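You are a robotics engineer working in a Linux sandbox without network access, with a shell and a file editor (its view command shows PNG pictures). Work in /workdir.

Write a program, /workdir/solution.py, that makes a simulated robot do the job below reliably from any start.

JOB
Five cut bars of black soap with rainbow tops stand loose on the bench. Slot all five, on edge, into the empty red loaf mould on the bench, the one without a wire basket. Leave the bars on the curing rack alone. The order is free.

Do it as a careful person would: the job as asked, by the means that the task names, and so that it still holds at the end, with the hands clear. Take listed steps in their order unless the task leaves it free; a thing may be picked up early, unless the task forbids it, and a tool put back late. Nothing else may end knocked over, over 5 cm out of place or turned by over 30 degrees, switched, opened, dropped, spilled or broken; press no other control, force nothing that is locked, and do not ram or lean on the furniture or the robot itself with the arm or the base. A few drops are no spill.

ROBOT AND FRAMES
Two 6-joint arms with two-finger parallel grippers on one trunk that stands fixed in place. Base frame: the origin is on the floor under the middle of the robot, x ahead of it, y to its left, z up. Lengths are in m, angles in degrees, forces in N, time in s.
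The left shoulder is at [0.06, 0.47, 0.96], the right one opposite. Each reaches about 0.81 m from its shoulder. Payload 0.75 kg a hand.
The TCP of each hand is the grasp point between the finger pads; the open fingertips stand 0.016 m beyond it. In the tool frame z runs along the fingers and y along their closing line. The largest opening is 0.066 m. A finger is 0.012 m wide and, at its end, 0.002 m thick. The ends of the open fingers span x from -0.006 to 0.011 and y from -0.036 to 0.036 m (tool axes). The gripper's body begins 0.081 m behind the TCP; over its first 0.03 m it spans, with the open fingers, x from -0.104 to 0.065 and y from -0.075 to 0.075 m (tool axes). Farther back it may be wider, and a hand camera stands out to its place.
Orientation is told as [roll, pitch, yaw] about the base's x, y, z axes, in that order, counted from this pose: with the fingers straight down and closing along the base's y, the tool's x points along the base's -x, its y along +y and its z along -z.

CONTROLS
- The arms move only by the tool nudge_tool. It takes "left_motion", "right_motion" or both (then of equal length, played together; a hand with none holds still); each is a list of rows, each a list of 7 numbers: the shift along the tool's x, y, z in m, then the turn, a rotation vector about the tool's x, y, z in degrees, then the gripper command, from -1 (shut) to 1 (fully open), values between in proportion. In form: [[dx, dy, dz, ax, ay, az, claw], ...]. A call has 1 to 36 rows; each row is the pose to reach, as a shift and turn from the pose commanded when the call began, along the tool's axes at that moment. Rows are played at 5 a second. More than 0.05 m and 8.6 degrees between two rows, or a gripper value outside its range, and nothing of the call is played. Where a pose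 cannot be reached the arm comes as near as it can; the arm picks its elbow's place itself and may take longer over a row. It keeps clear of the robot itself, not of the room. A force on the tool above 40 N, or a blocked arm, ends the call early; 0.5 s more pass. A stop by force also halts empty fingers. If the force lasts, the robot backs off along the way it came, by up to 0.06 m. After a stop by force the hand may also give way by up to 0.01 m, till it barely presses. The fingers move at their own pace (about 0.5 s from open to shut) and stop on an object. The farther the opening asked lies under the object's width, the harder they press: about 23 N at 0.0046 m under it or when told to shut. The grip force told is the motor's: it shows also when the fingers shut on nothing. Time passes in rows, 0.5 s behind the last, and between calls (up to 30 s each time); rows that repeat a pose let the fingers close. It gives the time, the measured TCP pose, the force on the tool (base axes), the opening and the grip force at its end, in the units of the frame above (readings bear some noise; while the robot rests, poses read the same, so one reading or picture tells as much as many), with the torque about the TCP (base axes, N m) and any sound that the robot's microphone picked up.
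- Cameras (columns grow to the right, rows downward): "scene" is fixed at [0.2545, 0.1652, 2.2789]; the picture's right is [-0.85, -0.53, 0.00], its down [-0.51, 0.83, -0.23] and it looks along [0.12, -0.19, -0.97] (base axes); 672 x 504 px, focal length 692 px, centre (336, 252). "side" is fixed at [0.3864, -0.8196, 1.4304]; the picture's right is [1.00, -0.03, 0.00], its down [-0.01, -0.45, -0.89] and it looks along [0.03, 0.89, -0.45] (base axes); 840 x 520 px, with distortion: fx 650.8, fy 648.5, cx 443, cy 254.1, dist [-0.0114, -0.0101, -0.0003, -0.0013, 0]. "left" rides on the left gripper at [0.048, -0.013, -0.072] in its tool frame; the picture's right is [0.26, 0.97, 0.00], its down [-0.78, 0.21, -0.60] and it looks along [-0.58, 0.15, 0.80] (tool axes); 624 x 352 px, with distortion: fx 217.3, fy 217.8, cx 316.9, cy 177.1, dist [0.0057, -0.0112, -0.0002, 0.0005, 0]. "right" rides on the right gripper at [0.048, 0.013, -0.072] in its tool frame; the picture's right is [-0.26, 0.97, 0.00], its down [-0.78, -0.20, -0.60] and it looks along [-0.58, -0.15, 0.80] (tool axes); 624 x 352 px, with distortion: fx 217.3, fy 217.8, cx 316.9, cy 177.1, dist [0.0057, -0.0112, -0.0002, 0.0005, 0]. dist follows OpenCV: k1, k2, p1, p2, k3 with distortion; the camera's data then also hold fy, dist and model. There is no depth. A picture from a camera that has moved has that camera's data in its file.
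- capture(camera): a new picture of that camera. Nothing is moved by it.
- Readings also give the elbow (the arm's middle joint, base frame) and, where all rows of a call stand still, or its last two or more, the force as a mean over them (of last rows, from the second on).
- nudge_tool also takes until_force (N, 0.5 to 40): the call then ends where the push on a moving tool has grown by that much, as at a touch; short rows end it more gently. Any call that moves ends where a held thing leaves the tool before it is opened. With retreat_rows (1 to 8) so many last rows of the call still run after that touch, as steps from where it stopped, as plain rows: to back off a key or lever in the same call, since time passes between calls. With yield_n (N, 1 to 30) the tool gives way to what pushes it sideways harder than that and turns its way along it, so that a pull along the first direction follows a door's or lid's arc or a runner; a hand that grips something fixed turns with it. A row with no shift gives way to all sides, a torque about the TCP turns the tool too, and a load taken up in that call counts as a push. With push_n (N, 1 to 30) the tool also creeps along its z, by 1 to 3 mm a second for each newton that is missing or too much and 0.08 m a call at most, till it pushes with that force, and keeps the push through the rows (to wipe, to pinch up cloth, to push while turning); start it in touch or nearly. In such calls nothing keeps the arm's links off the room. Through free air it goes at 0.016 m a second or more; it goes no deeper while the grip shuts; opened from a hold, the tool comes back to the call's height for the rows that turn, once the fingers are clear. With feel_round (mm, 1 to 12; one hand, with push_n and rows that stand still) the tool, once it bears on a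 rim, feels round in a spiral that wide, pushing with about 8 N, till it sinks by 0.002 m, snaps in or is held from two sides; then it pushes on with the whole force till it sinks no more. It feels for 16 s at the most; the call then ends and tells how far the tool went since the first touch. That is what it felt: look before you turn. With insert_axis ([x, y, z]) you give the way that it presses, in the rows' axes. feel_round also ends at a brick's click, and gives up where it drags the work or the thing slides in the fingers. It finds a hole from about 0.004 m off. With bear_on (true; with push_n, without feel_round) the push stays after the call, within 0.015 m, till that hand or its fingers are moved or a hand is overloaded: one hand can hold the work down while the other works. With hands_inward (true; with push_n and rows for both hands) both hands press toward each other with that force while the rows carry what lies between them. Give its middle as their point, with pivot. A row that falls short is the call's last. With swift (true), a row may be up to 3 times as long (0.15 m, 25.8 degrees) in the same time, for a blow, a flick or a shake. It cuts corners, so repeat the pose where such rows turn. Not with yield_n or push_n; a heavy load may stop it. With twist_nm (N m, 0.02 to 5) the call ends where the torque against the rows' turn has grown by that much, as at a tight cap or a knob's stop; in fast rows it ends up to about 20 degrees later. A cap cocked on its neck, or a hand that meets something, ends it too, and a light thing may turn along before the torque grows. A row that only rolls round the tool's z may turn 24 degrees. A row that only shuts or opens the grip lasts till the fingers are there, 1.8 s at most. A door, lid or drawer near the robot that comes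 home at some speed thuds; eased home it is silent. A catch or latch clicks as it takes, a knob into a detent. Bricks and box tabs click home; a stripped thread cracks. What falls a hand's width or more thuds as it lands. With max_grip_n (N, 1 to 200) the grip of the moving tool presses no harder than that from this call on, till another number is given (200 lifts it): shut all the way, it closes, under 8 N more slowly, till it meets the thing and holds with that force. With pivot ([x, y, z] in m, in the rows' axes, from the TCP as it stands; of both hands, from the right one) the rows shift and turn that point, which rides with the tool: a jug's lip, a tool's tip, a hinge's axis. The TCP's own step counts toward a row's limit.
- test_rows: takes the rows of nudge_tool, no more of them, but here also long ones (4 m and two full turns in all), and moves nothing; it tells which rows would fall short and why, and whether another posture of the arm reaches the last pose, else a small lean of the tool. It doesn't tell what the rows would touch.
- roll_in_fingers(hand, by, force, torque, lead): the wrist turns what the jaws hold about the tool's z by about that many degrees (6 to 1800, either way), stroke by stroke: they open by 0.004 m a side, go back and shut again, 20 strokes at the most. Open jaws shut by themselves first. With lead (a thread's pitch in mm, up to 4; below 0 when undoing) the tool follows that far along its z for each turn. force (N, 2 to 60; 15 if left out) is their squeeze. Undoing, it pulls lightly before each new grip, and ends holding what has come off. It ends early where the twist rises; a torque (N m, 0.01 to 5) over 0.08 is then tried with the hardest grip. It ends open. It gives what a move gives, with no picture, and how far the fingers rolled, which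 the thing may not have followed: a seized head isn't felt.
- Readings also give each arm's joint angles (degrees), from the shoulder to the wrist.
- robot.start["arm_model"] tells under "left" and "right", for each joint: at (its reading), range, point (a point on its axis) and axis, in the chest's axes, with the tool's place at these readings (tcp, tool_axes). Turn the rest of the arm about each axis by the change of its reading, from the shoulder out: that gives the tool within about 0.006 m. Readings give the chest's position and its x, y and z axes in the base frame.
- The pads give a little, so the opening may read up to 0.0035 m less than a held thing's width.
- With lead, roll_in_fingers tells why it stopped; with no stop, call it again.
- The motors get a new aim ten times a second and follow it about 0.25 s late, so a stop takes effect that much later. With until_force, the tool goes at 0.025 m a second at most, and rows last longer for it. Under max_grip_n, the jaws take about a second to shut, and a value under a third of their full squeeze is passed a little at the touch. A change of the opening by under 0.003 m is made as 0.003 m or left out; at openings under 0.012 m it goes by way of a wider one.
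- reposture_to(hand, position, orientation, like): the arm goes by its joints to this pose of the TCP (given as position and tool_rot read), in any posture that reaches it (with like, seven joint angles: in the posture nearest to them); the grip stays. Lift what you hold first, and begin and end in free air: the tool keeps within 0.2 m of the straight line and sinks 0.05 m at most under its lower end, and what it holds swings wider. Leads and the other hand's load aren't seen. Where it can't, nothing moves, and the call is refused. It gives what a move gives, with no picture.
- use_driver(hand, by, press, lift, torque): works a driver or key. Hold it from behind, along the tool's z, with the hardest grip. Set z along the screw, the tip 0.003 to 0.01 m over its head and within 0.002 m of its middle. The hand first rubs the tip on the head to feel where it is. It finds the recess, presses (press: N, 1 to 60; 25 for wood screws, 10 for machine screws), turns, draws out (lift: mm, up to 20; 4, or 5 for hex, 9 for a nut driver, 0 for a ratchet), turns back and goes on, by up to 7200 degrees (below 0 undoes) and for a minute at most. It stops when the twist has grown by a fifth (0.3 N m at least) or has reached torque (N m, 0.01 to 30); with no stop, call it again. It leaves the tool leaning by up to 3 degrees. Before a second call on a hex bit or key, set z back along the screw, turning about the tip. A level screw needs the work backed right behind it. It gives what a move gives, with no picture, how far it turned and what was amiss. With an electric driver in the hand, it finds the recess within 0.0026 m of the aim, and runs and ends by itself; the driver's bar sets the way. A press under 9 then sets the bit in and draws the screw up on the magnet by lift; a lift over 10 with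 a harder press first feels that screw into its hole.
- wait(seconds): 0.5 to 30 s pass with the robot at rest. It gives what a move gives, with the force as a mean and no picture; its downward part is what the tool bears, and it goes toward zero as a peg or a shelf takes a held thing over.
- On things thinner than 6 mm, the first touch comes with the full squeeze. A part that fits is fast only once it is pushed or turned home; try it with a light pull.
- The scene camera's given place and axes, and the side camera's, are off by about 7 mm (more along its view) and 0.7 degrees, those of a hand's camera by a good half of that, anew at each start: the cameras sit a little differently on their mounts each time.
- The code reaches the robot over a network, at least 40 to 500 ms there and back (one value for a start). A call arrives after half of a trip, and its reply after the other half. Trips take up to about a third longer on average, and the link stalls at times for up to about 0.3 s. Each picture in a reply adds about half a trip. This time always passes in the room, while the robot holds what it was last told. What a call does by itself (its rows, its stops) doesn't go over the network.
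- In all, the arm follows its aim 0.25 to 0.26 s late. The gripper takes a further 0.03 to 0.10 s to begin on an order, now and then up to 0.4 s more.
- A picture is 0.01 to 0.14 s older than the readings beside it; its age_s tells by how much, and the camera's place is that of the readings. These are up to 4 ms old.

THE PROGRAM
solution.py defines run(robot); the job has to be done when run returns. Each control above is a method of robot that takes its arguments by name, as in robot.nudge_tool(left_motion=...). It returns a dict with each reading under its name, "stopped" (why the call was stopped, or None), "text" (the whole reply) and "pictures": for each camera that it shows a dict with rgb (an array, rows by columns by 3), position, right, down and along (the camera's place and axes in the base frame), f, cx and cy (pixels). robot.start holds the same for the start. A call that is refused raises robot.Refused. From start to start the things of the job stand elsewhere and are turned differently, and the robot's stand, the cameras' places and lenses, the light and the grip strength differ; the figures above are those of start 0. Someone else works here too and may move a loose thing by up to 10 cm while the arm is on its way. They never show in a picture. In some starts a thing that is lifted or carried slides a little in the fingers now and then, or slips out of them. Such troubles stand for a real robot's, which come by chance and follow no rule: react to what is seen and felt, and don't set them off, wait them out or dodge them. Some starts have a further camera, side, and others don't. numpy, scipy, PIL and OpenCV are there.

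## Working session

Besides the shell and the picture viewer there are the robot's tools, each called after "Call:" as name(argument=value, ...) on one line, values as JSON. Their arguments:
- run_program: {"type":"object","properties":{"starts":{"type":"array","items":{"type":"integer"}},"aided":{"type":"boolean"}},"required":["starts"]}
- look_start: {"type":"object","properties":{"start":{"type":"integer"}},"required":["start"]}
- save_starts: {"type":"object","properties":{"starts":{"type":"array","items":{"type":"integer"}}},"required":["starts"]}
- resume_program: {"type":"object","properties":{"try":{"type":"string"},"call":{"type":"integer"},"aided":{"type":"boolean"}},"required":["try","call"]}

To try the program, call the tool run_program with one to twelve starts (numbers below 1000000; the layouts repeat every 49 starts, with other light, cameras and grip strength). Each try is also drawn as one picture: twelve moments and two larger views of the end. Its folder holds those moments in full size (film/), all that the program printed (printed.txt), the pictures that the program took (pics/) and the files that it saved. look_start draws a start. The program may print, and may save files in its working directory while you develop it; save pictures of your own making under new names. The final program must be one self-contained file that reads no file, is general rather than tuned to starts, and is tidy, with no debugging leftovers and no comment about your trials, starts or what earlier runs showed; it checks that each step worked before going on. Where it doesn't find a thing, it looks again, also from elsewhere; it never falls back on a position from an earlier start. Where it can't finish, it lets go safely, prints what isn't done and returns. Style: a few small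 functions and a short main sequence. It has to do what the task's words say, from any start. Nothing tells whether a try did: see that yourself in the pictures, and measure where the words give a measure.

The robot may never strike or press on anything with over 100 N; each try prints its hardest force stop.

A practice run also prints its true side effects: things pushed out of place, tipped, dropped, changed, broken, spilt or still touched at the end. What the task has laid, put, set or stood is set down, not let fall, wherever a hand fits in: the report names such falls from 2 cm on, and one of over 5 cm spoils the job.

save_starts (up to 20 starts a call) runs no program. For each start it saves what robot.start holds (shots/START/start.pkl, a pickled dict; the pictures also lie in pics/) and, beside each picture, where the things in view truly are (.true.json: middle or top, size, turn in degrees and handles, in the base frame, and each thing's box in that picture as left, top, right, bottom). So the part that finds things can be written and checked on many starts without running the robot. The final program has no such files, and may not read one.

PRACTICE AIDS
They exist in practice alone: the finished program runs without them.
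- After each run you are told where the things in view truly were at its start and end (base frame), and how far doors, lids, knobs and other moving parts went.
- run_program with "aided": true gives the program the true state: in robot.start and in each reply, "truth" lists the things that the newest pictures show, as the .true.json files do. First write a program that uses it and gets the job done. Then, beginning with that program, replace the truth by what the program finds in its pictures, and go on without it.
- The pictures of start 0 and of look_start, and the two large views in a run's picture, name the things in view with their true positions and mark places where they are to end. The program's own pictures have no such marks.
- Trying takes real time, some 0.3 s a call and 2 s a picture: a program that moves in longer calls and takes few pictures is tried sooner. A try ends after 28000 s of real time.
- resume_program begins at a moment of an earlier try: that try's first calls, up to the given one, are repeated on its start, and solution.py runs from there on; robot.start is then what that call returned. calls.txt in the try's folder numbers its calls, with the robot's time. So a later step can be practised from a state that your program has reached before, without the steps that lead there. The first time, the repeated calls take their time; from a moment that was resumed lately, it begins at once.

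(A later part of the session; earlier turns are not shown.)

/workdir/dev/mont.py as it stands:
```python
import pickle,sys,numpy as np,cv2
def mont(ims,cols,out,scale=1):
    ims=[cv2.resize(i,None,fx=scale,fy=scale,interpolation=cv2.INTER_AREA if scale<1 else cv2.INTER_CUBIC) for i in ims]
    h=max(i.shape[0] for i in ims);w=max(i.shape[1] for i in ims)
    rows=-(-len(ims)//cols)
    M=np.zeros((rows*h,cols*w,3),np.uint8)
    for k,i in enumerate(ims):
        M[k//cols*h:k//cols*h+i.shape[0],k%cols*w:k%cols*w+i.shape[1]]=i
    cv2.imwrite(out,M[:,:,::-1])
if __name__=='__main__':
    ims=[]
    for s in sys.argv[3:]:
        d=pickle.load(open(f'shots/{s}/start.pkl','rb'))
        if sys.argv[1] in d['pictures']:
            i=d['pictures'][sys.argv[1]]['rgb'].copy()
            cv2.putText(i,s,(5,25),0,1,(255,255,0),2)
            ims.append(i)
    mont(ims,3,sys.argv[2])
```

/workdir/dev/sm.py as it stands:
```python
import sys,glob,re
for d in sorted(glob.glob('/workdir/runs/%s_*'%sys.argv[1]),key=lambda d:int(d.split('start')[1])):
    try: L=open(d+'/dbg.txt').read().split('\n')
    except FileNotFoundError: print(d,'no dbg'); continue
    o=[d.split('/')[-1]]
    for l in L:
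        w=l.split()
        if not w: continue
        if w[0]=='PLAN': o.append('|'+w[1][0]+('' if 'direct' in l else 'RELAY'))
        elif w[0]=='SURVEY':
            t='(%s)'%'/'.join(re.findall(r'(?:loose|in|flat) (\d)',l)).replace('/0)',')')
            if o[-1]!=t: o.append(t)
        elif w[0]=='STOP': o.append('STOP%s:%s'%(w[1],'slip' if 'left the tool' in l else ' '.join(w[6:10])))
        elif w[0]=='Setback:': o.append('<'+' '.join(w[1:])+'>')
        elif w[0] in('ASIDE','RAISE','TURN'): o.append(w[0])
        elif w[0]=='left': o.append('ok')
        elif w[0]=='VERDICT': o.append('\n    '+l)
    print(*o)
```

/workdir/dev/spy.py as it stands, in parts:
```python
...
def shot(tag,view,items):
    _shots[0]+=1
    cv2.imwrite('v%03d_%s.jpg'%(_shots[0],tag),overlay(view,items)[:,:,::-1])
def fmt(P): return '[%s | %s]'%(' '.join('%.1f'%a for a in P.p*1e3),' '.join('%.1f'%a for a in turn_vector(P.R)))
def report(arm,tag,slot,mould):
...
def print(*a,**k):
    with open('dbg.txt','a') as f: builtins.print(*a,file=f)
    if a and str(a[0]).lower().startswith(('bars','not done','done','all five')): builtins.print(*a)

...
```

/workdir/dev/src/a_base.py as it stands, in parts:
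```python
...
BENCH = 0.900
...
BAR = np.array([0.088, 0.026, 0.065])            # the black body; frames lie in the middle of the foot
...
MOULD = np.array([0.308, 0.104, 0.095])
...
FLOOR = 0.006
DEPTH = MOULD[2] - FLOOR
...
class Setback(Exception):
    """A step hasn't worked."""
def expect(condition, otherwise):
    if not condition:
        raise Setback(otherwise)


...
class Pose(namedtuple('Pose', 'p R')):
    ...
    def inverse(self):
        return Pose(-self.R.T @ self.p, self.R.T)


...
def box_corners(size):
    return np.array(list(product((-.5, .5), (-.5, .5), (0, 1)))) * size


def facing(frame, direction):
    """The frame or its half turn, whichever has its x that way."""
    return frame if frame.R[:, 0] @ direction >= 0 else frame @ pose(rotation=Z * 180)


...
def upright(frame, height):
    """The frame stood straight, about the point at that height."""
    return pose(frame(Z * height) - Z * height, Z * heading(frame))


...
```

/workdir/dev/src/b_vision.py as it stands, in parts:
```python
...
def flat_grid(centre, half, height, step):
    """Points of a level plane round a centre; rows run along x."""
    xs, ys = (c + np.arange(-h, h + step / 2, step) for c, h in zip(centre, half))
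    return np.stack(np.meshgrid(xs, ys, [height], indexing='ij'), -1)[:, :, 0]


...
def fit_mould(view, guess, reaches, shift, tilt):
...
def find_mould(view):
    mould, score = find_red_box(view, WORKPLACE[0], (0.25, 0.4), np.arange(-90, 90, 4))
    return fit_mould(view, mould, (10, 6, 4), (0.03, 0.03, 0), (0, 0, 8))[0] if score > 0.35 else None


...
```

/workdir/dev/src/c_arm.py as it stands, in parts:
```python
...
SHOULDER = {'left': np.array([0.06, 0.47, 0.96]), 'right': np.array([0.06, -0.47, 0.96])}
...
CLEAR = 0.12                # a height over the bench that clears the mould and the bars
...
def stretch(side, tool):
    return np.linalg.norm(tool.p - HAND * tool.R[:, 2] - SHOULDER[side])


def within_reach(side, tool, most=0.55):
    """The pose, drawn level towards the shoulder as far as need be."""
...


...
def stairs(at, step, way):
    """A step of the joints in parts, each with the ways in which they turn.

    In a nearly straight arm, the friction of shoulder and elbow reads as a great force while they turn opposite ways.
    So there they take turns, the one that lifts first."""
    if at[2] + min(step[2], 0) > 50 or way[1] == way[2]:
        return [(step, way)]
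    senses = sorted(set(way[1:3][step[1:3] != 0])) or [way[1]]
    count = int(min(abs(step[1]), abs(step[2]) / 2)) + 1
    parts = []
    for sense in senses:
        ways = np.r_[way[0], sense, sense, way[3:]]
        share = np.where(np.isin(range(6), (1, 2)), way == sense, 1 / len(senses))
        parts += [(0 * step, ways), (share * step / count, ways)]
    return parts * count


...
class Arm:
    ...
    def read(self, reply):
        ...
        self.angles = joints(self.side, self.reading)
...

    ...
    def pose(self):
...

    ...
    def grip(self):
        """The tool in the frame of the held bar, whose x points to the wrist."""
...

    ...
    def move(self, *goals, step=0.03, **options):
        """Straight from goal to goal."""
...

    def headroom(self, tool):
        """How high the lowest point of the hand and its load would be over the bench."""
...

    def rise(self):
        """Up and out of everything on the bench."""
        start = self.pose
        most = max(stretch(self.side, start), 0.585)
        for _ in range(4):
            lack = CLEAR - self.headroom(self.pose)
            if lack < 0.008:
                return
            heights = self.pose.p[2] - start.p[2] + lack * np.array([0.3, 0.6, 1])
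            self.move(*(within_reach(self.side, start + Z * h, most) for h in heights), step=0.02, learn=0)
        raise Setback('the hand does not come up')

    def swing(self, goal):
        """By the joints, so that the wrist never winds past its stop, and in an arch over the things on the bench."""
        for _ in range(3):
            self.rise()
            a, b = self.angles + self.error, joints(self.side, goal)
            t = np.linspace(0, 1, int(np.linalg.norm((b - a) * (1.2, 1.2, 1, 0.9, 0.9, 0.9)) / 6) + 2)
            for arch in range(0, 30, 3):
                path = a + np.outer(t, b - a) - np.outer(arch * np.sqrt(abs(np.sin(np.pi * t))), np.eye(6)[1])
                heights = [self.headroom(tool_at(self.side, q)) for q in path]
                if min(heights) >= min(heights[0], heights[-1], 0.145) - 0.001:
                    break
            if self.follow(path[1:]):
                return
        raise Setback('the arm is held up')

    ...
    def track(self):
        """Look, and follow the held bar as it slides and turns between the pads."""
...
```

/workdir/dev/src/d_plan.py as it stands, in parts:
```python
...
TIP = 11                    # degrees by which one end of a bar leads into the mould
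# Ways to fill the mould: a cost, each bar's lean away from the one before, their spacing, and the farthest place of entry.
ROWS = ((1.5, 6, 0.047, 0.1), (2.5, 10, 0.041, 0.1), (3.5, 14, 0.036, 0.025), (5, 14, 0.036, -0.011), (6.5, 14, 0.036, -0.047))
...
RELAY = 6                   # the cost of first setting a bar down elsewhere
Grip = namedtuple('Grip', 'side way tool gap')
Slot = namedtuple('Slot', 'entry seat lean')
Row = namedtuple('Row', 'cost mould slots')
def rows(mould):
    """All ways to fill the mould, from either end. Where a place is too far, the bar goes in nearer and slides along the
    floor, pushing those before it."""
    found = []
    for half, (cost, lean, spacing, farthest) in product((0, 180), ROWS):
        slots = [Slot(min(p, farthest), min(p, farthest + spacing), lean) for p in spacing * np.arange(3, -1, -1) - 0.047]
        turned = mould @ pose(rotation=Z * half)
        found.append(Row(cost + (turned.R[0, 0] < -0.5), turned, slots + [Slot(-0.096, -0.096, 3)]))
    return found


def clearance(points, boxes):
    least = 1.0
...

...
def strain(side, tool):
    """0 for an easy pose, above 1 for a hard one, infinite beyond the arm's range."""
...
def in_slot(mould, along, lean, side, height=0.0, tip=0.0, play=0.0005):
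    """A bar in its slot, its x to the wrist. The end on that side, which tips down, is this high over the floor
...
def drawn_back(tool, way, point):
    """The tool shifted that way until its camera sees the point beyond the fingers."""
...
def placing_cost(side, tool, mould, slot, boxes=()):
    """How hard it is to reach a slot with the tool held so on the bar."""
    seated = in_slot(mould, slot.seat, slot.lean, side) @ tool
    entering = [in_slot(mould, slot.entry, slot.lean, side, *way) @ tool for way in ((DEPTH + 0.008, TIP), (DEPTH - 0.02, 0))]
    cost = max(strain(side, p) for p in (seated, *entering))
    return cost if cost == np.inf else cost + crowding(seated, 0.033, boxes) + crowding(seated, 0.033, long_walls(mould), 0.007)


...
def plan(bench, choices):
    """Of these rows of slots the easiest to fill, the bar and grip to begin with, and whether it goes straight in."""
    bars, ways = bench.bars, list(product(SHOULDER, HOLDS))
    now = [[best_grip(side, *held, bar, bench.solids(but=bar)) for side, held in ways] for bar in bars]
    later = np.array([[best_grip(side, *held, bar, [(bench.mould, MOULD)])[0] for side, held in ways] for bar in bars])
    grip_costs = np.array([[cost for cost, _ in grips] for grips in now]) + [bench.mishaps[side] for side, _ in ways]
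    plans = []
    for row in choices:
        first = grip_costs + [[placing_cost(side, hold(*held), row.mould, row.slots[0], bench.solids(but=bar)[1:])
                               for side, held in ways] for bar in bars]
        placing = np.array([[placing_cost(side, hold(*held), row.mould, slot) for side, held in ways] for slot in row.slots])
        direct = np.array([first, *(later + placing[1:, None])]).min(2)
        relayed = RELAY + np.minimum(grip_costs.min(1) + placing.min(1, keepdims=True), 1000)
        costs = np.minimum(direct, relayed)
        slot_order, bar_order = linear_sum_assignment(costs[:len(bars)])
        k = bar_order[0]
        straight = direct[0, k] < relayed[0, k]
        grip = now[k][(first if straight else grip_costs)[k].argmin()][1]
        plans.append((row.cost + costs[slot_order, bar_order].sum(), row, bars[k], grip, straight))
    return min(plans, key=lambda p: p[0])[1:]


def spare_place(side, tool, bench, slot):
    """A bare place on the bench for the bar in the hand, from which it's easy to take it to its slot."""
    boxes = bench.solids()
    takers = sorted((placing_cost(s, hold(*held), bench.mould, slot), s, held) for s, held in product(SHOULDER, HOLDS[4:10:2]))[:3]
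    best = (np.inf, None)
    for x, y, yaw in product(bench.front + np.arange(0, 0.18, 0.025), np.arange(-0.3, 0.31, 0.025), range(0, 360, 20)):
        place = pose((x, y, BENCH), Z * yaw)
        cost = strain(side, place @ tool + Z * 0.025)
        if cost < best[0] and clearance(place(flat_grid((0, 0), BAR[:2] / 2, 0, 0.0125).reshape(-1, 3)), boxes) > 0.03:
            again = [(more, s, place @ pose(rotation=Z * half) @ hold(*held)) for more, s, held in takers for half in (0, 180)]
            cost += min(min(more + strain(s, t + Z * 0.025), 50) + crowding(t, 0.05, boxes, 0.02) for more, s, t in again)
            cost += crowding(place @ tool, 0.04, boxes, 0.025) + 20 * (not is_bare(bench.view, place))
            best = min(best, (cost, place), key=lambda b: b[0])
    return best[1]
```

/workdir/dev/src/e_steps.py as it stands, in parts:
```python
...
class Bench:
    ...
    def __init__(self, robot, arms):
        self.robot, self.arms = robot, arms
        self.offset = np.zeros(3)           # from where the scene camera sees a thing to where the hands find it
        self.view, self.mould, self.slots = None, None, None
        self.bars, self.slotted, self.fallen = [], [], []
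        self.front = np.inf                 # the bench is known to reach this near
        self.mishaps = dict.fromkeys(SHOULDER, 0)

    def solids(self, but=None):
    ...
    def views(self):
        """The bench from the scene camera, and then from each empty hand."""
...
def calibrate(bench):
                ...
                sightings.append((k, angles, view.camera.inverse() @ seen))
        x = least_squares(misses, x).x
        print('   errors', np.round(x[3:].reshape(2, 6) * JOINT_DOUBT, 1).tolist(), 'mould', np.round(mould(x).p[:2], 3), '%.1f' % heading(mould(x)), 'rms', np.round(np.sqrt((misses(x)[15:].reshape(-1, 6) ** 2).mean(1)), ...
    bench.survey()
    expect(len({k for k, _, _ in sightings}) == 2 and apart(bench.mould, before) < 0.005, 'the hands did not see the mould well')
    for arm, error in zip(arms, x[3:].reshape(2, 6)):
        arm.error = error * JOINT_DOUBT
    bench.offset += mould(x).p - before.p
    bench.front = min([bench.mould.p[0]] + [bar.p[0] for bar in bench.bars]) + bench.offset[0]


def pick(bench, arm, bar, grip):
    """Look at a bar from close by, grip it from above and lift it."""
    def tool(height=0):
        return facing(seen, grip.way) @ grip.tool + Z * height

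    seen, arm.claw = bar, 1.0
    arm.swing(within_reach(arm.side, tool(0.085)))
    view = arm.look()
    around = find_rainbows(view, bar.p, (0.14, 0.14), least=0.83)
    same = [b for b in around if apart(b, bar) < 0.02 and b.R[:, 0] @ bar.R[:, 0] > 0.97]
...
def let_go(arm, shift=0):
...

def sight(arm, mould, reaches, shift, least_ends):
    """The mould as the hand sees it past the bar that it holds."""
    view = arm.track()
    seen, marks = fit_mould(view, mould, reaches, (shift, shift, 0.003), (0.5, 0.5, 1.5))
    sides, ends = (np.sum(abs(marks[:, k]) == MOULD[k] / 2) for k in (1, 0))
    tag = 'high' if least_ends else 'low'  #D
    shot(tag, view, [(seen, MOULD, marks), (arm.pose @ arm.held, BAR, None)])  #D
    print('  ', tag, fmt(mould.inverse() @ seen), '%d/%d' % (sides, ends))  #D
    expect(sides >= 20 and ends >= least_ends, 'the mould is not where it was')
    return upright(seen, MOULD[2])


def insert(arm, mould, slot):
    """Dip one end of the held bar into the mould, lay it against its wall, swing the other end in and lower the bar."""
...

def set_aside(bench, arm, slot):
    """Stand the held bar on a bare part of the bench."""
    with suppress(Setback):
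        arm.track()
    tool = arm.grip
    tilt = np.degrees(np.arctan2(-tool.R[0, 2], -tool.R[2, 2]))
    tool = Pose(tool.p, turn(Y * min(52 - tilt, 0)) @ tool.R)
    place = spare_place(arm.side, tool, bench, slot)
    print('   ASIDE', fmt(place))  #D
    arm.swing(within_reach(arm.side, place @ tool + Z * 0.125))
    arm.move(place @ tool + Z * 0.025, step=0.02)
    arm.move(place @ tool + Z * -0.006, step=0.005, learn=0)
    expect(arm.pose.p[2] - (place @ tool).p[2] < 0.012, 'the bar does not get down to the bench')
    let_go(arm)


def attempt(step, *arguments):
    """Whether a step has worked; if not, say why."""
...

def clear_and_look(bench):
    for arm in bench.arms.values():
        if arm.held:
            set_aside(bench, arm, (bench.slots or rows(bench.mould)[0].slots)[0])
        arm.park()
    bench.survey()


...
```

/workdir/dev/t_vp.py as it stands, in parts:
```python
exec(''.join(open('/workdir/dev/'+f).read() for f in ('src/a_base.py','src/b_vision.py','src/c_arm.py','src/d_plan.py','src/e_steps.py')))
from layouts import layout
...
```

```bash
cd /workdir/dev; python3 sm.py 034 | cut -c1-1500; grep -v "track\|hover\|near\|down\|take\|cal \|TEXT" ../runs/034_start38/dbg.txt | sed -n '8,60p' | cut -c1-190
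```

```text
034_start0 (5/0/0) |r ok (4/1/0) |r ok (3/2/0) |r STOP111:slip <the bar has slipped out> (2/2/0) |l ok (1/3/0) |l <the bar has caught on the rim> (0/3/0) <the slot is out of reach with this grip> (0/3/0) <the slot is out of reach with this grip> (0/3/0) ASIDE (1/3/0) |l <the bar has caught on the rim> (0/3/0) <the slot is out of reach with this grip> (0/2/0) <the slot is out of reach with this grip> (0/2/0) ASIDE (1/3/0) |l ok (0/4/0) 
    VERDICT OUT[0.505, -0.131, 0.944]/90 in-18/0/0 in-45/0/0 in43/0/0 in7/0/0 mould moved [-1.  1.] -1.0
034_start9 (5/0/0) |r <the mould is not where it was> (4/0/0) <the mould is not where it was> (4/0/0) <the mould is not where it was> (4/0/0) ASIDE (5/0/0) |l ok (4/1/0) |l ok (3/2/0) |r <the mould is not where it was> (2/2/0) <the mould is not where it was> (2/2/0) <the mould is not where it was> (2/2/0) ASIDE (3/2/0) |r <the mould is not where it was> (2/2/0) <the mould is not where it was> (2/2/0) ok (2/3/0) |r <the mould is not where it was> (1/3/0) <the mould is not where it was> (1/3/0) ok (1/4/0) |r <the bar has caught on the rim> (0/4/0) <the bar has caught on the rim> (0/4/0) <the mould is not where it was> (0/4/0) ASIDE (1/4/0) |r ok (0/5/0) 
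    VERDICT in-27/0/0 in-52/0/0 in46/0/0 in9/0/0 in94/0/0 mould moved [ 2. -3.] 1.0
034_start38 (5/0/0) |r <the bar has caught on the rim> (4/0/0) ok (4/1/0) |l <the bar has caught on the rim> (3/1/0) <the bar has caught on the rim> (3/1/0) <the bar has caught on the rim> (3/1/0) ASIDE (4/1/0) |r <the bar has caught on the rim> (3/1/0) <the bar has caught on the rim> (3/1/0) <the bar has caught on the rim> (3/1/0) ASIDE (4/1/0) |l <the bar has caught on the rim> (3/1/0) <the bar has caught on the rim> (3/1/0) <the bar has caught on the rim> (3/1/0) ASIDE (4/1/0) |r <the bar has caught on the rim> (3/1/0) <the bar has caught on the rim> (3/1/0) <the bar has caught on the rim> (3/1/0) ASIDE (4/1/0) |r <the bar has caught on the rim> (3/1/0) <the bar has caught on the rim> (3/1/0) <the bar has caught on the rim> (3/1/0) ASIDE (4/1/0) |l <the bar has caught on the rim> (3/1/0) <the bar has caught on the rim> (3/1/0) <the slot is out of reach with this grip> (3/1/0) ASIDE (4/1/0) |r <the bar has caught on the rim> (3/1/0) <the bar has caught on the rim> (3/1/0) <the bar has caught on the rim> (3/1/0) ASIDE (4/1/0) |l <the bar has caught on the rim> (3/1/0) <the bar has caught on the rim> STOP571:(left hand): the force STOP573:(left hand): the force STOP574:force on the tool STOP575:(left hand): the force <the hand does not come up> ASIDE STOP578:(left hand): the force STOP580:(left hand): the force STOP582:(left hand): the force STOP584:(left hand): the force <the hand does not come up> ASIDE STOP587:(left hand): the force STOP589:(left hand): the force STOP591:(
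    VERDICT OUT[0.321, -0.302, 0.936]/0 OUT[0.327, 0.247, 0.936]/0 OUT[0.328, 0.096, 0.936]/0 in-14/0/0 in40/-23/90 mould moved [-4. 22.] -4.0
034_start44 (5/0/0) |r ok (4/1/0) |r ok (3/2/0) |r ok (2/3/0) |l <the mould is not where it was> (1/3/0) <the mould is not where it was> (1/3/0) <the mould is not where it was> (1/3/0) ASIDE (2/3/0) |l <the mould is not where it was> (1/3/0) <the mould is not where it was> (1/3/0) <the mould is not where it was> (1/3/0) ASIDE (2/3/0) |l <the mould is not where it was> (1/3/0) <the mould is not where it was> (1/3/0) <the mould is not where it was> (1/3/0) ASIDE (2/3/0) |l <the mould is not where it was> (1/3/0) <the mould is not where it was> (1/3/0) <the mould is not where it was> (1/2/0) ASIDE (2/3/0) |l <the mould is not where it was> (1/3/0) <the mould is not where it was> (1/3/0) <the mould is not where it was> (1/3/0) ASIDE (2/3/0) |l <the mould is not where it was> (1/3/0) <the mould is not where it was> (1/3/0) <the mould is not where it was> (1/3/0) ASIDE (2/3/0) |r ok (1/4/0) |l <the mould is not where it was> (0/4/0) <the mould is not where it was> (0/4/0) <the mould is not where it was> (0/4/0) ASIDE (1/4/0) |r ok (0/5/0) 
    VERDICT in-11/0/0 in-45/0/0 in-96/0/0 in15/0/0 in41/0/0 mould moved [0. 0.] 0.0
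SURVEY call 31 loose 5 in 0 flat 0 at []
 PLAN right bar [ 0.323 -0.309] grip [-9.0 0.0 60.0 | 0.0 25.0 0.0] gap 0.055 slot [-4.7e-02 -1.1e-02  1.4e+01] direct
   high [0.0 1.5 -0.1 | 0.0 0.0 0.2] 39/23
   low [0.3 -1.1 0.1 | -0.2 -0.1 0.3] 42/29
     pre  est [-4.8 23.7 96.6 | -0.1 10.6 -2.6] true along -55 across 3 z 101 tilt 18 yaw 0 M [0.491, -0.028, 0.947] 15.0
     sunk est [10.0 -21.5 74.6 | 0.8 -16.2 0.2] true along -57 across 0 z 68 tilt 22 yaw -3 M [0.491, -0.03, 0.943] 15.0
Setback: the bar has caught on the rim
SURVEY call 57 loose 4 in 0 flat 0 at []
   high [0.5 1.4 0.0 | 0.1 -0.1 0.6] 50/52
   low [-0.4 -1.0 0.2 | 0.0 0.2 0.3] 39/38
     pre  est [-3.9 24.7 100.9 | 0.1 10.9 -2.6] true along -55 across 7 z 106 tilt 17 yaw 2 M [0.491, -0.028, 0.947] 15.0
     sunk est [-3.1 -22.3 64.2 | 0.2 2.1 -0.1] true along -56 across 1 z 59 tilt 14 yaw 1 M [0.491, -0.028, 0.947] 15.0
     sunk est [-5.4 6.0 18.2 | 1.1 2.2 -1.5] true along -28 across 1 z 21 tilt 14 yaw 0 M [0.499, -0.023, 0.947] 15.0
     sunk est [-4.7 3.0 5.4 | 0.6 2.7 -1.8] true along -34 across 1 z 8 tilt 13 yaw 0 M [0.506, -0.022, 0.948] 16.0
   left
SURVEY call 79 loose 4 in 1 flat 0 at [-33]
 PLAN left bar [0.484 0.241] grip [-16.0 0.0 68.0 | 0.0 39.0 0.0] gap 0.055 slot [-4.7e-02 -1.1e-02  1.4e+01] direct
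   high [-3.3 -1.1 -1.1 | -0.1 0.1 0.3] 53/39
   low [1.4 1.2 2.9 | 0.0 0.1 -0.4] 64/46
     pre  est [-3.6 -23.5 97.6 | 0.3 10.4 2.7] true along -55 across 2 z 99 tilt 18 yaw -1 M [0.507, -0.025, 0.947] 16.0
     sunk est [-0.2 16.6 77.8 | -0.7 -0.8 0.3] true along -54 across -1 z 70 tilt 14 yaw 0 M [0.507, -0.025, 0.947] 15.0
Setback: the bar has caught on the rim
SURVEY call 104 loose 3 in 1 flat 0 at [-33]
   high [-3.4 -0.1 -1.3 | 0.0 -0.0 0.3] 68/45
   low [1.3 -0.1 3.1 | 0.0 -0.0 -0.4] 64/44
     pre  est [-4.4 -25.1 102.8 | -0.2 10.8 2.9] true along -56 across 0 z 105 tilt 19 yaw -1 M [0.507, -0.025, 0.947] 16.0
     sunk est [-0.3 18.7 77.3 | -0.4 -0.6 0.3] true along -56 across 0 z 70 tilt 15 yaw 0 M [0.507, -0.025, 0.947] 16.0
Setback: the bar has caught on the rim
SURVEY call 118 loose 3 in 1 flat 0 at [-33]
   high [-2.5 -1.1 -0.6 | -0.1 0.2 0.2] 81/54
   low [-0.9 0.1 2.4 | -0.0 0.2 -0.5] 67/47
     pre  est [-3.4 -24.3 99.7 | 0.1 10.6 2.8] true along -56 across 3 z 102 tilt 18 yaw -1 M [0.507, -0.026, 0.947] 16.0
     sunk est [-0.3 17.9 77.3 | -0.8 -0.7 0.3] true along -56 across 0 z 70 tilt 15 yaw -1 M [0.507, -0.026, 0.947] 16.0
Setback: the bar has caught on the rim
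SURVEY call 132 loose 3 in 1 flat 0 at [-33]
   ASIDE [322.9 250.0 900.0 | 0.0 0.0 20.0]
SURVEY call 144 loose 4 in 1 flat 0 at [-33]
 PLAN right bar [ 0.522 -0.22 ] grip [-12.5 0.0 60.0 | 0.0 32.0 0.0] gap 0.055 slot [-4.7e-02 -1.1e-02  1.4e+01] direct
   high [-0.1 2.0 0.6 | 0.2 -0.1 0.6] 44/31
   low [0.4 -0.9 -0.2 | -0.2 -0.1 -0.0] 40/31
     pre  est [-5.7 24.3 97.7 | -0.1 10.7 -2.8] true along -54 across 0 z 101 tilt 19 yaw 0 M [0.507, -0.026, 0.947] 16.0
     sunk est [-0.3 -17.2 75.5 | 1.3 -0.1 -0.1] true along -54 across -1 z 70 tilt 15 yaw 0 M [0.507, -0.026, 0.947] 16.0
Setback: the bar has caught on the rim
SURVEY call 171 loose 3 in 1 flat 0 at [-33]
   high [-1.0 1.2 0.1 | 0.2 -0.0 0.7] 46/35
   low [0.9 -0.8 0.1 | -0.2 -0.0 -0.1] 39/30
     pre  est [-3.5 23.5 98.3 | -0.4 10.6 -2.5] true along -54 across 3 z 101 tilt 18 yaw 0 M [0.507, -0.026, 0.947] 16.0
     sunk est [8.5 -15.7 87.6 | 1.9 -14.3 -0.1] true along -56 across 0 z 81 tilt 21 yaw -3 M [0.507, -0.026, 0.947] 16.0
Setback: the bar has caught on the rim
SURVEY call 185 loose 3 in 1 flat 0 at [-32]
   high [-0.5 0.6 -0.2 | -0.1 -0.0 0.7] 53/54
   low [0.1 -0.3 0.3 | -0.2 -0.0 -0.1] 41/40
     pre  est [-4.5 25.6 100.9 | -0.1 10.7 -2.5] true along -54 across 3 z 105 tilt 16 yaw 0 M [0.507, -0.026, 0.947] 16.0
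```

```bash
cd /workdir/dev; grep "high\|low" ../runs/034_start44/dbg.txt | sed -n '7,10p'; grep "high\|low" ../runs/034_start9/dbg.txt | sed -n '1,4p'; python3 - <<'EOF'
import glob,cv2,sys
sys.path.insert(0,'/workdir/dev')
from mont import mont
def f(run,a,b): return [x for x in sorted(glob.glob('/workdir/runs/%s/v*.jpg'%run)) if 'high' in x or 'low' in x][a:b]
ims=[cv2.imread(x)[:,:,::-1] for x in f('034_start44',6,8)+f('034_start9',0,2)+f('034_start38',0,2)]
mont(ims,2,'/tmp/z.png',0.6)
EOF
```

```text
   high [-0.5 -2.1 2.1 | -0.1 0.0 -0.2] 5/29
   high [-0.4 -2.1 1.2 | -0.0 -0.0 -0.5] 11/31
   high [-0.7 -1.1 1.4 | -0.0 -0.0 -0.2] 10/30
   high [0.1 -2.3 1.7 | -0.0 0.1 -0.5] 9/27
   high [-0.5 15.6 1.1 | -0.1 -0.0 -0.8] 34/24
   low [-0.6 -0.0 -0.7 | 0.0 0.0 0.2] 0/34
   high [-0.6 13.3 0.3 | -0.1 -0.0 -0.5] 39/29
   low [-0.4 0.0 0.4 | -0.0 -0.0 -0.4] 0/33
```

View /tmp/z.png

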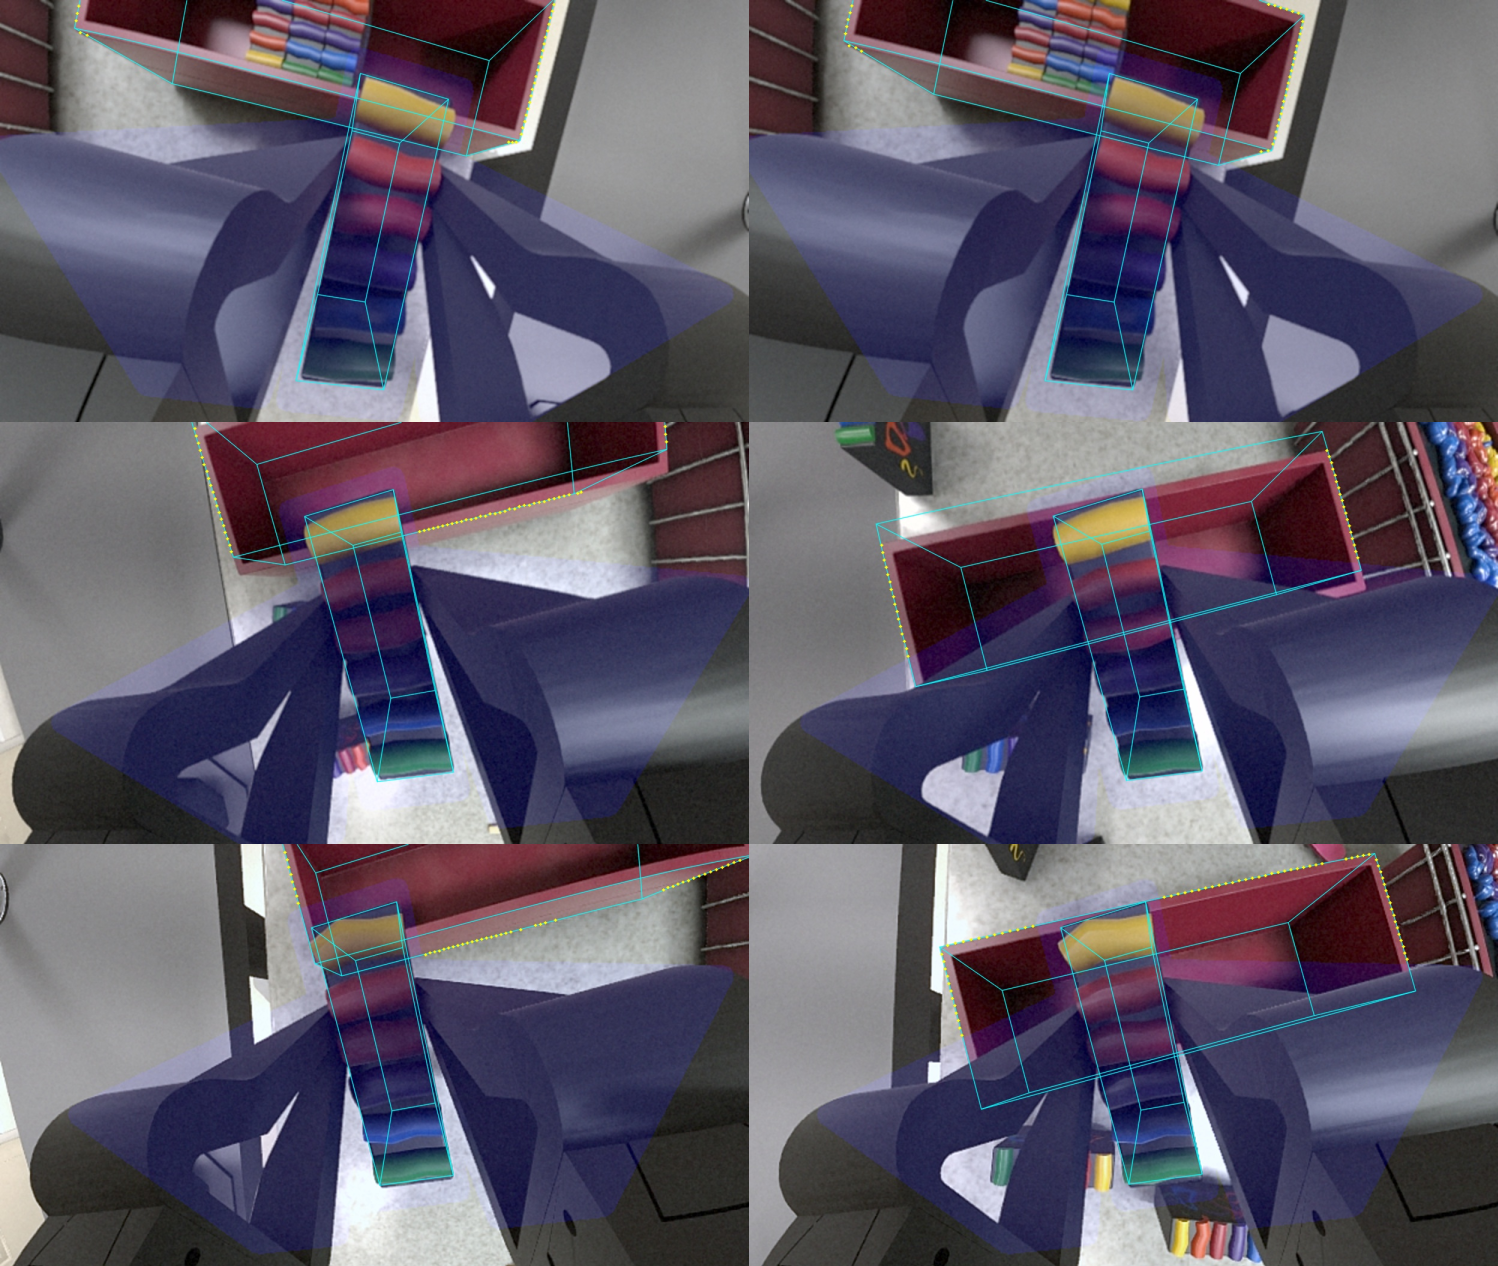

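```bash
cd /workdir/dev; python3 - <<'EOF'
import glob,re,numpy as np
for f in sorted(glob.glob('/workdir/runs/03[124]_*/dbg.txt')):
    o=[]; side=None; pre=None
    for l in open(f):
        w=l.replace('[',' ').replace(']',' ').split()
        if not w: continue
        if w[0]=='PLAN': side=w[1][0]
        if w[0]=='pre': pre=w
        if w[0] in('in','sunk') and pre and 'true' in w:
            z=int(w[w.index('z')+1]); tip=float(w[7])
            o.append('%s%+.1f%s'%(side,float(w[2]),'' if z<66 else '!') if abs(tip)<6 else '%s(tip%+.0f)'%(side,tip)); pre=None
        if w[0]=='FAIL' and pre: o.append('%s(tip%+.0f)'%(side,float(w[7]))); pre=None
    print(f.split('/')[-2],*o[:16])
EOF
```

```text
031_start4 l+0.9 l-0.8 r+0.5 r(tip-1) r(tip-1) r+3.3! r-0.4 r+2.0
031_start5 l+2.9 l-1.4 r+0.1 r-1.3 r-0.4
031_start6 l+1.4 l-0.8 r-0.6 r-2.2 r-0.5
031_start7 l+0.9 r(tip-14) l-1.1 r-1.4 l+0.5 l-1.0
031_start8 l+1.8 l-1.3! r+0.4! r(tip-9) r-0.1! r(tip-10) r(tip+1) r-0.4 r-1.3! r-1.7! r(tip-9) r-1.7! r-0.8! r-1.8! r-1.0! r(tip+0)
031_start9
032_start10 r+0.6 r+0.1 r-0.5 l-0.6 l-0.1
032_start38 l+1.4 l+2.5 r+2.5 l+0.9 l+0.7
032_start43 l(tip+17) l-1.1 l+2.4 l-1.1 l-2.0 r(tip+7) l-0.5
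032_start44 r-4.9 r(tip+11) r(tip+2) r(tip+14) r-3.8 r-2.5
032_start8 l+1.9 l-1.3 r+0.2 r-0.2 r-0.3
032_start9 r+0.1 r+1.1 r+1.5 l(tip+7) l(tip+5) l(tip+18) r-0.9 l(tip+14) l(tip+7) l(tip+11) l(tip+8) r-0.1
034_start0 r-1.4 r-0.9 l+0.6 l(tip+14) l(tip+13) l-0.1
034_start38 r(tip-16) r-3.1 l-0.2! l-0.3! l-0.3! r-0.3! r(tip-14) r-2.1! l-0.9! l-1.0! l-0.6! r-1.3! r(tip-14) r-3.1! r-1.0! r-1.0!
034_start44 r-1.4 r+0.2 r-1.3 r-2.7 r+1.8
034_start9 l+0.0 l+0.3 r+0.3 r-0.4 r(tip+16) r(tip+17) r+1.7
```

```bash
cd /workdir/dev; grep -n "STOP571" -B12 -A3 ../runs/034_start38/dbg.txt | grep -v track | cut -c1-170; python3 t_f.py 034_start38 left 562 582; grep -c . ../runs/034_start38/dbg.txt; grep "sunk" ../runs/034_start38/dbg.txt | awk '{print $(NF-4),$(NF-3),$(NF-2),$(NF-1),$NF}' | uniq | tail -8
```

```text
562 rows 20 d [ 9  2 16] p [ 445  -59 1098] q [ 53  31  51   4  48 151] F [ -3   6 -10] gap 0.0255  
563 rows 3 d [-32  14  33] p [ 446  -61 1078] q [ 53  32  52   4  47 151] F [ 3 -4  7] gap 0.0255  
564 rows 20 d [  9  -8 -24] p [ 447  -55 1069] q [ 53  30  57   4  44 150] F [ 12 -16   1] gap 0.0255  
565 rows 20 d [-2  4  3] p [ 443  -55 1070] q [ 53  32  52   3  50 151] F [ -5   6 -10] gap 0.0255  
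566 rows 20 d [0 1 6] p [ 444  -60 1065] q [ 54  37  43   0  59 152] F [ -7  11 -13] gap 0.0255  
567 rows 20 d [-3  2  8] p [ 445  -62 1054] q [ 54  40  39  -1  63 153] F [ 6 -9 -1] gap 0.0255  
568 rows 12 d [-28  18  53] p [ 449  -69 1035] q [ 55  42  39  -2  60 153] F [ 12 -18  21] gap 0.0255  
570 rows 10 d [ 30 -19 -94] p [ 438  -56 1050] q [ 55  40  39  -2  66 152] F [ 19 -27 -12] gap 0.0255  
571 rows 11 d [-1 -3 -1] p [ 438  -56 1050] q [ 55  40  39  -2  66 152] F [ 4 -7  3] gap 0.0255 in row  
573 rows 11 d [ 27 -21 -71] p [ 442  -60 1051] q [ 55  40  40  -2  64 153] F [-4  6 -3] gap 0.0255 in row  
575 rows 9 d [ 25 -18 -71] p [ 442  -61 1050] q [ 55  40  40  -2  63 153] F [ 1 -1  0] gap 0.0255 in row  
578 rows 11 d [ 23 -16 -79] p [ 439  -58 1049] q [ 55  39  40  -2  64 152] F [-7 10 -8] gap 0.0255 in row  
580 rows 13 d [ 10  -9 -43] p [ 438  -56 1050] q [ 55  39  41  -2  64 153] F [-2  3 -3] gap 0.0255 in row  
582 rows 11 d [ 11  -9 -41] p [ 437  -53 1052] q [ 55  39  40  -2  65 153] F [ 4 -6  3] gap 0.0255 in row  
453
M [0.508, -0.026, 0.948] 15.0
M [0.487, -0.006, 0.948] 10.0
M [0.487, -0.006, 0.947] 10.0
M [0.487, -0.007, 0.948] 11.0
M [0.487, -0.006, 0.947] 10.0
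M [0.487, -0.007, 0.947] 10.0
M [0.487, -0.006, 0.947] 10.0
M [0.488, -0.005, 0.947] 10.0
```

```bash
cd /workdir/dev; grep -n "STOP 111" -B8 -A3 ../runs/034_start0/dbg.txt | cut -c1-200; python3 t_f.py 034_start0 right 104 116; grep -h "left the tool" ../runs/*/dbg.txt | grep STOP | sort | uniq -c | cut -c1-200; grep -l "left the tool" ../runs/*/dbg.txt
```

```text
56-     sunk est [1.2 5.2 0.4 | 0.7 -1.2 -0.1] true along -15 across 0 z 2 tilt 14 yaw 0 M [0.499, -0.043, 0.947] -177.0
57-   left
58-SURVEY call 98 loose 3 in 2 flat 0 at [-3 25]
59- PLAN right bar [ 0.579 -0.286] grip [-9.0 0.0 60.0 | 2.6 24.9 -11.8] gap 0.057 slot [-4.7e-02 -1.1e-02  1.4e+01] direct
60-   hover [-4.8 2.5 1.6 | 0.0 0.0 0.3] 79
61-   near [0.5 0.2 0.8 | 0.0 0.0 0.1] 21 tool [0.0 -0.2 1.3 | -0.0 -0.2 -0.0]
62-   down [ 0.2 -0.3  1.5]
63-   take [-0.3 -2.9 -0.7 | -0.0 -0.3 -12.0] gap 0.0256 y -1.1
64:   STOP 111 stopped in row 19 (right hand): the held thing left the tool; the commanded pose is now the measured one
65-   TEXT 111 heard: thud stopped in row 19 (right hand): the held thing left the tool; the commanded pose is now the measured one
66-Setback: the bar has slipped out
67-SURVEY call 146 loose 2 in 2 flat 0 at [-3 25]
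104 rows 4 d [-29  -1  41] p [ 587 -283 1002] q [  22   24   71   -7   60 -162] F [4 1 7] gap 0.0575  
106 rows 5 d [-17   0  35] p [ 586 -283  965] q [  22   25   77   -8   54 -161] F [3 1 6] gap 0.0575  
107 rows 3 d [0 0 0] p [ 587 -283  964] q [  22   25   77   -8   53 -161] F [4 3 8] gap 0.0256  
109 rows 15 d [  51   -2 -106] p [ 585 -283 1076] q [  22   25   56   -7   75 -165] F [-22  -9 -12] gap 0.0256  
110 rows 20 d [-11 -19 -20] p [ 566 -266 1091] q [  23   22   56   -4   77 -132] F [-4 -2 -1] gap 0.0256  
111 rows 20 d [-19 -11 -13] p [ 551 -252 1107] q [  24   20   56    0   78 -102] F [9 4 7] gap 0.0 in row  
113 rows 20 d [-24   2  -4] p [ 536 -235 1104] q [ 25  20  57   3  79 -70] F [-3 -2  2] gap 0.0  
114 rows 20 d [-18  14  -2] p [ 520 -218 1104] q [ 27  20  58   6  81 -37] F [-4 -2  1] gap 0.0  
115 rows 20 d [-8 22 -1] p [ 504 -202 1104] q [28 19 58  9 82 -5] F [-2 -1  2] gap 0.0  
116 rows 20 d [ 6 22 -1] p [ 486 -187 1108] q [29 18 59 12 83 28] F [2 1 6] gap 0.0  
      1    STOP 108 stopped in row 5 (left hand): the held thing left the tool; the commanded pose is now the measured one
      1    STOP 111 stopped in row 19 (right hand): the held thing left the tool; the commanded pose is now the measured one
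      1    STOP 115 stopped in row 5 (left hand): the held thing left the tool; the commanded pose is now the measured one
      1    STOP 141 stopped in row 6 (right hand): the held thing left the tool; the commanded pose is now the measured one
      1    STOP 2 stopped in row 5 (left hand): the held thing left the tool; the commanded pose is now the measured one
      1    STOP 278 stopped in row 5 (right hand): the held thing left the tool; the commanded pose is now the measured one
      1    STOP 38 stopped in row 6 (left hand): the held thing left the tool; the commanded pose is now the measured one
      1    STOP 9 stopped in row 3 (left hand): the held thing left the tool; the commanded pose is now the measured one
../runs/013_start0/dbg.txt
../runs/013_start1/dbg.txt
../runs/013_start3/dbg.txt
../runs/015_start3/dbg.txt
../runs/016_start3/dbg.txt
../runs/032_start43/dbg.txt
../runs/034_start0/dbg.txt
```

```bash
cd /workdir/dev; python3 - <<'EOF'
p='src/c_arm.py'; s=open(p).read()
s=s.replace("min(step[2], 0) > 50 or","min(step[2], 0) > 45 or")
s=s.replace('''        most = max(stretch(self.side, start), 0.585)
        for _ in range(4):
            lack = CLEAR - self.headroom(self.pose)
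            if lack < 0.008:
                return
''','''        for most in np.maximum(stretch(self.side, start), (0.58, 0.58, 0, 0, 0)):
            lack = CLEAR - self.headroom(self.pose)
            if lack < 0.008:
                return
''')
s=s.replace('''            self.rise()
            a, b =''','''            self.rise()
            if self.angles[2] < 45:
                self.move(within_reach(self.side, self.pose))
            a, b =''')
open(p,'w').write(s)

p='src/d_plan.py'; s=open(p).read()
s=s.replace("Slot = namedtuple('Slot', 'entry seat lean')","Slot = namedtuple('Slot', 'entry seat lean spacing')")
s=s.replace("min(p, farthest + spacing), lean) for","min(p, farthest + spacing), lean, spacing) for").replace("Slot(-0.096, -0.096, 3)","Slot(-0.096, -0.096, 3, 0.049)")
s=s.replace("cost = max(strain(side, p) for p in (seated, *entering))","cost = 2.5 * max(strain(side, p) for p in (seated, *entering))")
s=s.replace("relayed = RELAY + np.minimum(","relayed = RELAY * (1 + bench.relays) + np.minimum(")
s=s.replace('''    for x, y, yaw in product(bench.front + np.arange(0, 0.18, 0.025), np.arange(-0.3, 0.31, 0.025), range(0, 360, 20)):
        place = pose((x, y, BENCH), Z * yaw)
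        cost = strain(side, place @ tool + Z * 0.025)
        if cost < best[0] and clearance(place(flat_grid((0, 0), BAR[:2] / 2, 0, 0.0125).reshape(-1, 3)), boxes) > 0.03:
''','''    for x, y, yaw in product(bench.front + np.arange(0.03, 0.22, 0.025), np.arange(-0.3, 0.31, 0.025), range(0, 360, 20)):
        place = pose((x, y, BENCH), Z * yaw)
        foot = place(flat_grid((0, 0), BAR[:2] / 2, 0, 0.0125).reshape(-1, 3))
        cost = strain(side, place @ tool + Z * 0.025) + 0.02 / (x - bench.front)
        if cost < best[0] and foot[:, 0].min() > bench.front and clearance(foot, boxes) > 0.03:
''')
open(p,'w').write(s)

p='src/e_steps.py'; s=open(p).read()
s=s.replace("        self.mishaps = dict.fromkeys(SHOULDER, 0)\n","        self.mishaps, self.relays = dict.fromkeys(SHOULDER, 0), 0\n")
s=s.replace("    bench.front = min([bench.mould.p[0]] + [bar.p[0] for bar in bench.bars]) + bench.offset[0]\n","    bench.front = min(frame(box_corners(size))[:, 0].min() for frame, size in bench.solids()) + bench.offset[0]\n")
a=s.index('def sight('); b=s.index('def set_aside(')
s=s[:a]+'''def sight(arm, mould, least_ends):
    """The mould as the hand sees it past the bar that it holds, or None."""
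    view = arm.track()
    seen, marks = fit_mould(view, mould, (9, 5, 3, 2), (0.004, 0.004, 0.003), (0.5, 0.5, 1.5))
    sides, ends = (np.sum(abs(marks[:, k]) == MOULD[k] / 2) for k in (1, 0))
    tag = 'high' if least_ends else 'low'  #D
    shot(tag, view, [(seen, MOULD, marks), (arm.pose @ arm.held, BAR, None)])  #D
    print('  ', tag, fmt(mould.inverse() @ seen), '%d/%d' % (sides, ends))  #D
    return upright(seen, MOULD[2]) if sides >= 20 and ends >= least_ends else None


def approach(bench, arm, slot):
    """Bring the held bar over its slot; the mould as seen from there."""
    def over(mould, height, tip, beyond):
        bar = in_slot(mould, slot.entry, slot.lean, arm.side, height, tip, PLAY)
        back = in_slot(mould, 0, 0, arm.side).R[:, 0]
        return within_reach(arm.side, drawn_back(bar @ arm.grip, back, mould(Z * MOULD[2]) - back * beyond), 0.585)

    for _ in range(3):
        expect(placing_cost(arm.side, arm.grip, bench.mould, slot) < 25, 'the slot is out of reach with this grip')
        arm.swing(over(bench.mould, DEPTH + 0.045, 0, 0.01))
        mould = sight(arm, bench.mould, 10)
        if mould:
            arm.move(over(mould, DEPTH + 0.016, TIP, MOULD[1] / 2), step=0.02)
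            mould = sight(arm, mould, 0)
        if mould:
            return mould
        print('Setback: NOMOULD')  #D
        bench.mould = facing(find_mould(next(bench.views())) or bench.mould, bench.mould.R[:, 0])
    raise Setback('the mould is not where it was')


def height_in_mould(arm):
    """How high the held bar is over the mould's floor; infinite if it hangs askew."""
    arm.track()
    bar = arm.pose @ arm.held
    return bar(box_corners(BAR))[:, 2].min() - BENCH - FLOOR if abs(bar.R[2, 0]) < 0.12 else np.inf


def enter(arm, mould, slot):
    """Dip one end of the held bar into the mould, lay it against its wall and swing the other end in."""
    def tool(depth, tip, play):
        return in_slot(mould, slot.entry, slot.lean, arm.side, DEPTH - depth, tip, play) @ arm.grip

    arm.move(tool(-0.012, TIP, PLAY), tool(-0.006, TIP, PLAY), step=0.008)
    arm.move(tool(0.0065, TIP, PLAY), tool(0.0065, TIP, -PUSH), tool(0.007, TIP * 0.2, -PUSH), tool(0.014, 0, -PUSH),
             tool(0.036, 0, 0), step=0.003, learn=0)
    height = height_in_mould(arm)
    report(arm, 'sunk', in_slot(mould, slot.entry, slot.lean, arm.side), mould)  #D
    expect(height < DEPTH - 0.016, 'the bar has caught on the rim')


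def lower(arm, mould, slot):
    """Take the bar down from wherever the walls have led it, slide it to its seat and let go."""
    along = mould.R[:, 0]
    for press in (0.005, 0.015, 0.025):
        bar = arm.pose @ arm.grip.inverse()
        floor = arm.pose + Z * (BENCH + FLOOR - bar(box_corners(BAR))[:, 2].min())
        rest = along @ (in_slot(mould, slot.seat, slot.lean, arm.side).p - bar.p)
        if slot.seat > slot.entry and rest > 0.004:
            arm.move(floor, floor + Z * 0.003 + along * (rest + 0.005), step=0.006, learn=0)
        arm.move(floor + along * rest + Z * -press, step=0.008, learn=0)
        height = height_in_mould(arm)
        report(arm, 'down', in_slot(mould, slot.seat, slot.lean, arm.side), mould)  #D
        if height < 0.006:
            print('   left')  #D
            return let_go(arm, along * 0.0004 * slot.lean)
    raise Setback('the bar does not go down to the floor')


def insert(bench, arm, slot):
    mould = approach(bench, arm, slot)
    enter(arm, mould, slot)
    lower(arm, mould, slot)


'''+s[b:]
a=s.index('    pick(bench, arm, bar, grip)\n    for'); b=s.index('def clear_and_look(')
s=s[:a]+'''    slot = row.slots[0]
    before = min([row.mould.inverse()(b.p)[0] for b in bench.slotted], default=1)
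    slot = slot._replace(entry=np.clip(before - slot.spacing + 0.003, 0.0018 * slot.lean - 0.107, slot.entry))
    pick(bench, arm, bar, grip)
    for _ in range(3 if straight else 0):
        if arm.held and attempt(insert, bench, arm, slot):
            bench.slots, bench.relays = row.slots[1:], 0
            return
    bench.mishaps[arm.side] += 2 * straight
    bench.relays += not straight
    set_aside(bench, arm, slot)


'''+s[b:]
open(p,'w').write(s)
p='src/d_plan.py'; s=open(p).read()
s=s.replace("# Ways to fill the mould: a cost","PLAY, PUSH = 0.009, 0.007    # how far from its wall that end comes down, and how far it is then led past it\n# Ways to fill the mould: a cost")
open(p,'w').write(s)
EOF
python3 t_plan.py 0 10 23 34 38 43 44 46 48 7 25 17
```

```text
 0 14/-47|r25|r25|r32|RELAY l25|RELAY l25|RELAY l25|RELAY l25|RELAY l25|RELAY l25
10 RELAY r25|RELAY r25|RELAY r25|RELAY r25|RELAY r25|RELAY r25|RELAY r25|RELAY r25|RELAY r25
23 14/25|l25|l25|RELAY r32|l25h/-16 s2|RELAY r25|RELAY r25|RELAY r25|RELAY r25|RELAY r25
34 RELAY r25|RELAY r25|RELAY r25|RELAY r25|RELAY r25|RELAY r25|RELAY r25|RELAY r25|RELAY r25
38 14/-47|r32|r32|RELAY l25|r39h s2|r25|l45
43 RELAY r25|RELAY r25/-8|RELAY r25|RELAY r25|RELAY r25|RELAY r25|RELAY r25|RELAY r25|RELAY r25
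44 14/-47|l32|r32|r32|l32/-16 s2|r39
46 14/25|r25|RELAY l25|r25|r25|r25|r45/8
48 10/76|l39/8|l25|l25|RELAY r39|l32|l39
 7 RELAY r25|RELAY r32/-8|RELAY r32/-8|RELAY r32/-8|RELAY r32/-8|RELAY r32/-8|RELAY r32/-8|RELAY r32/-8|RELAY r32/-8
25 14/-11|r32|r32|r32|l39h|l39
17 14/-11|r32|r32|r32/8|l39h|l39
```

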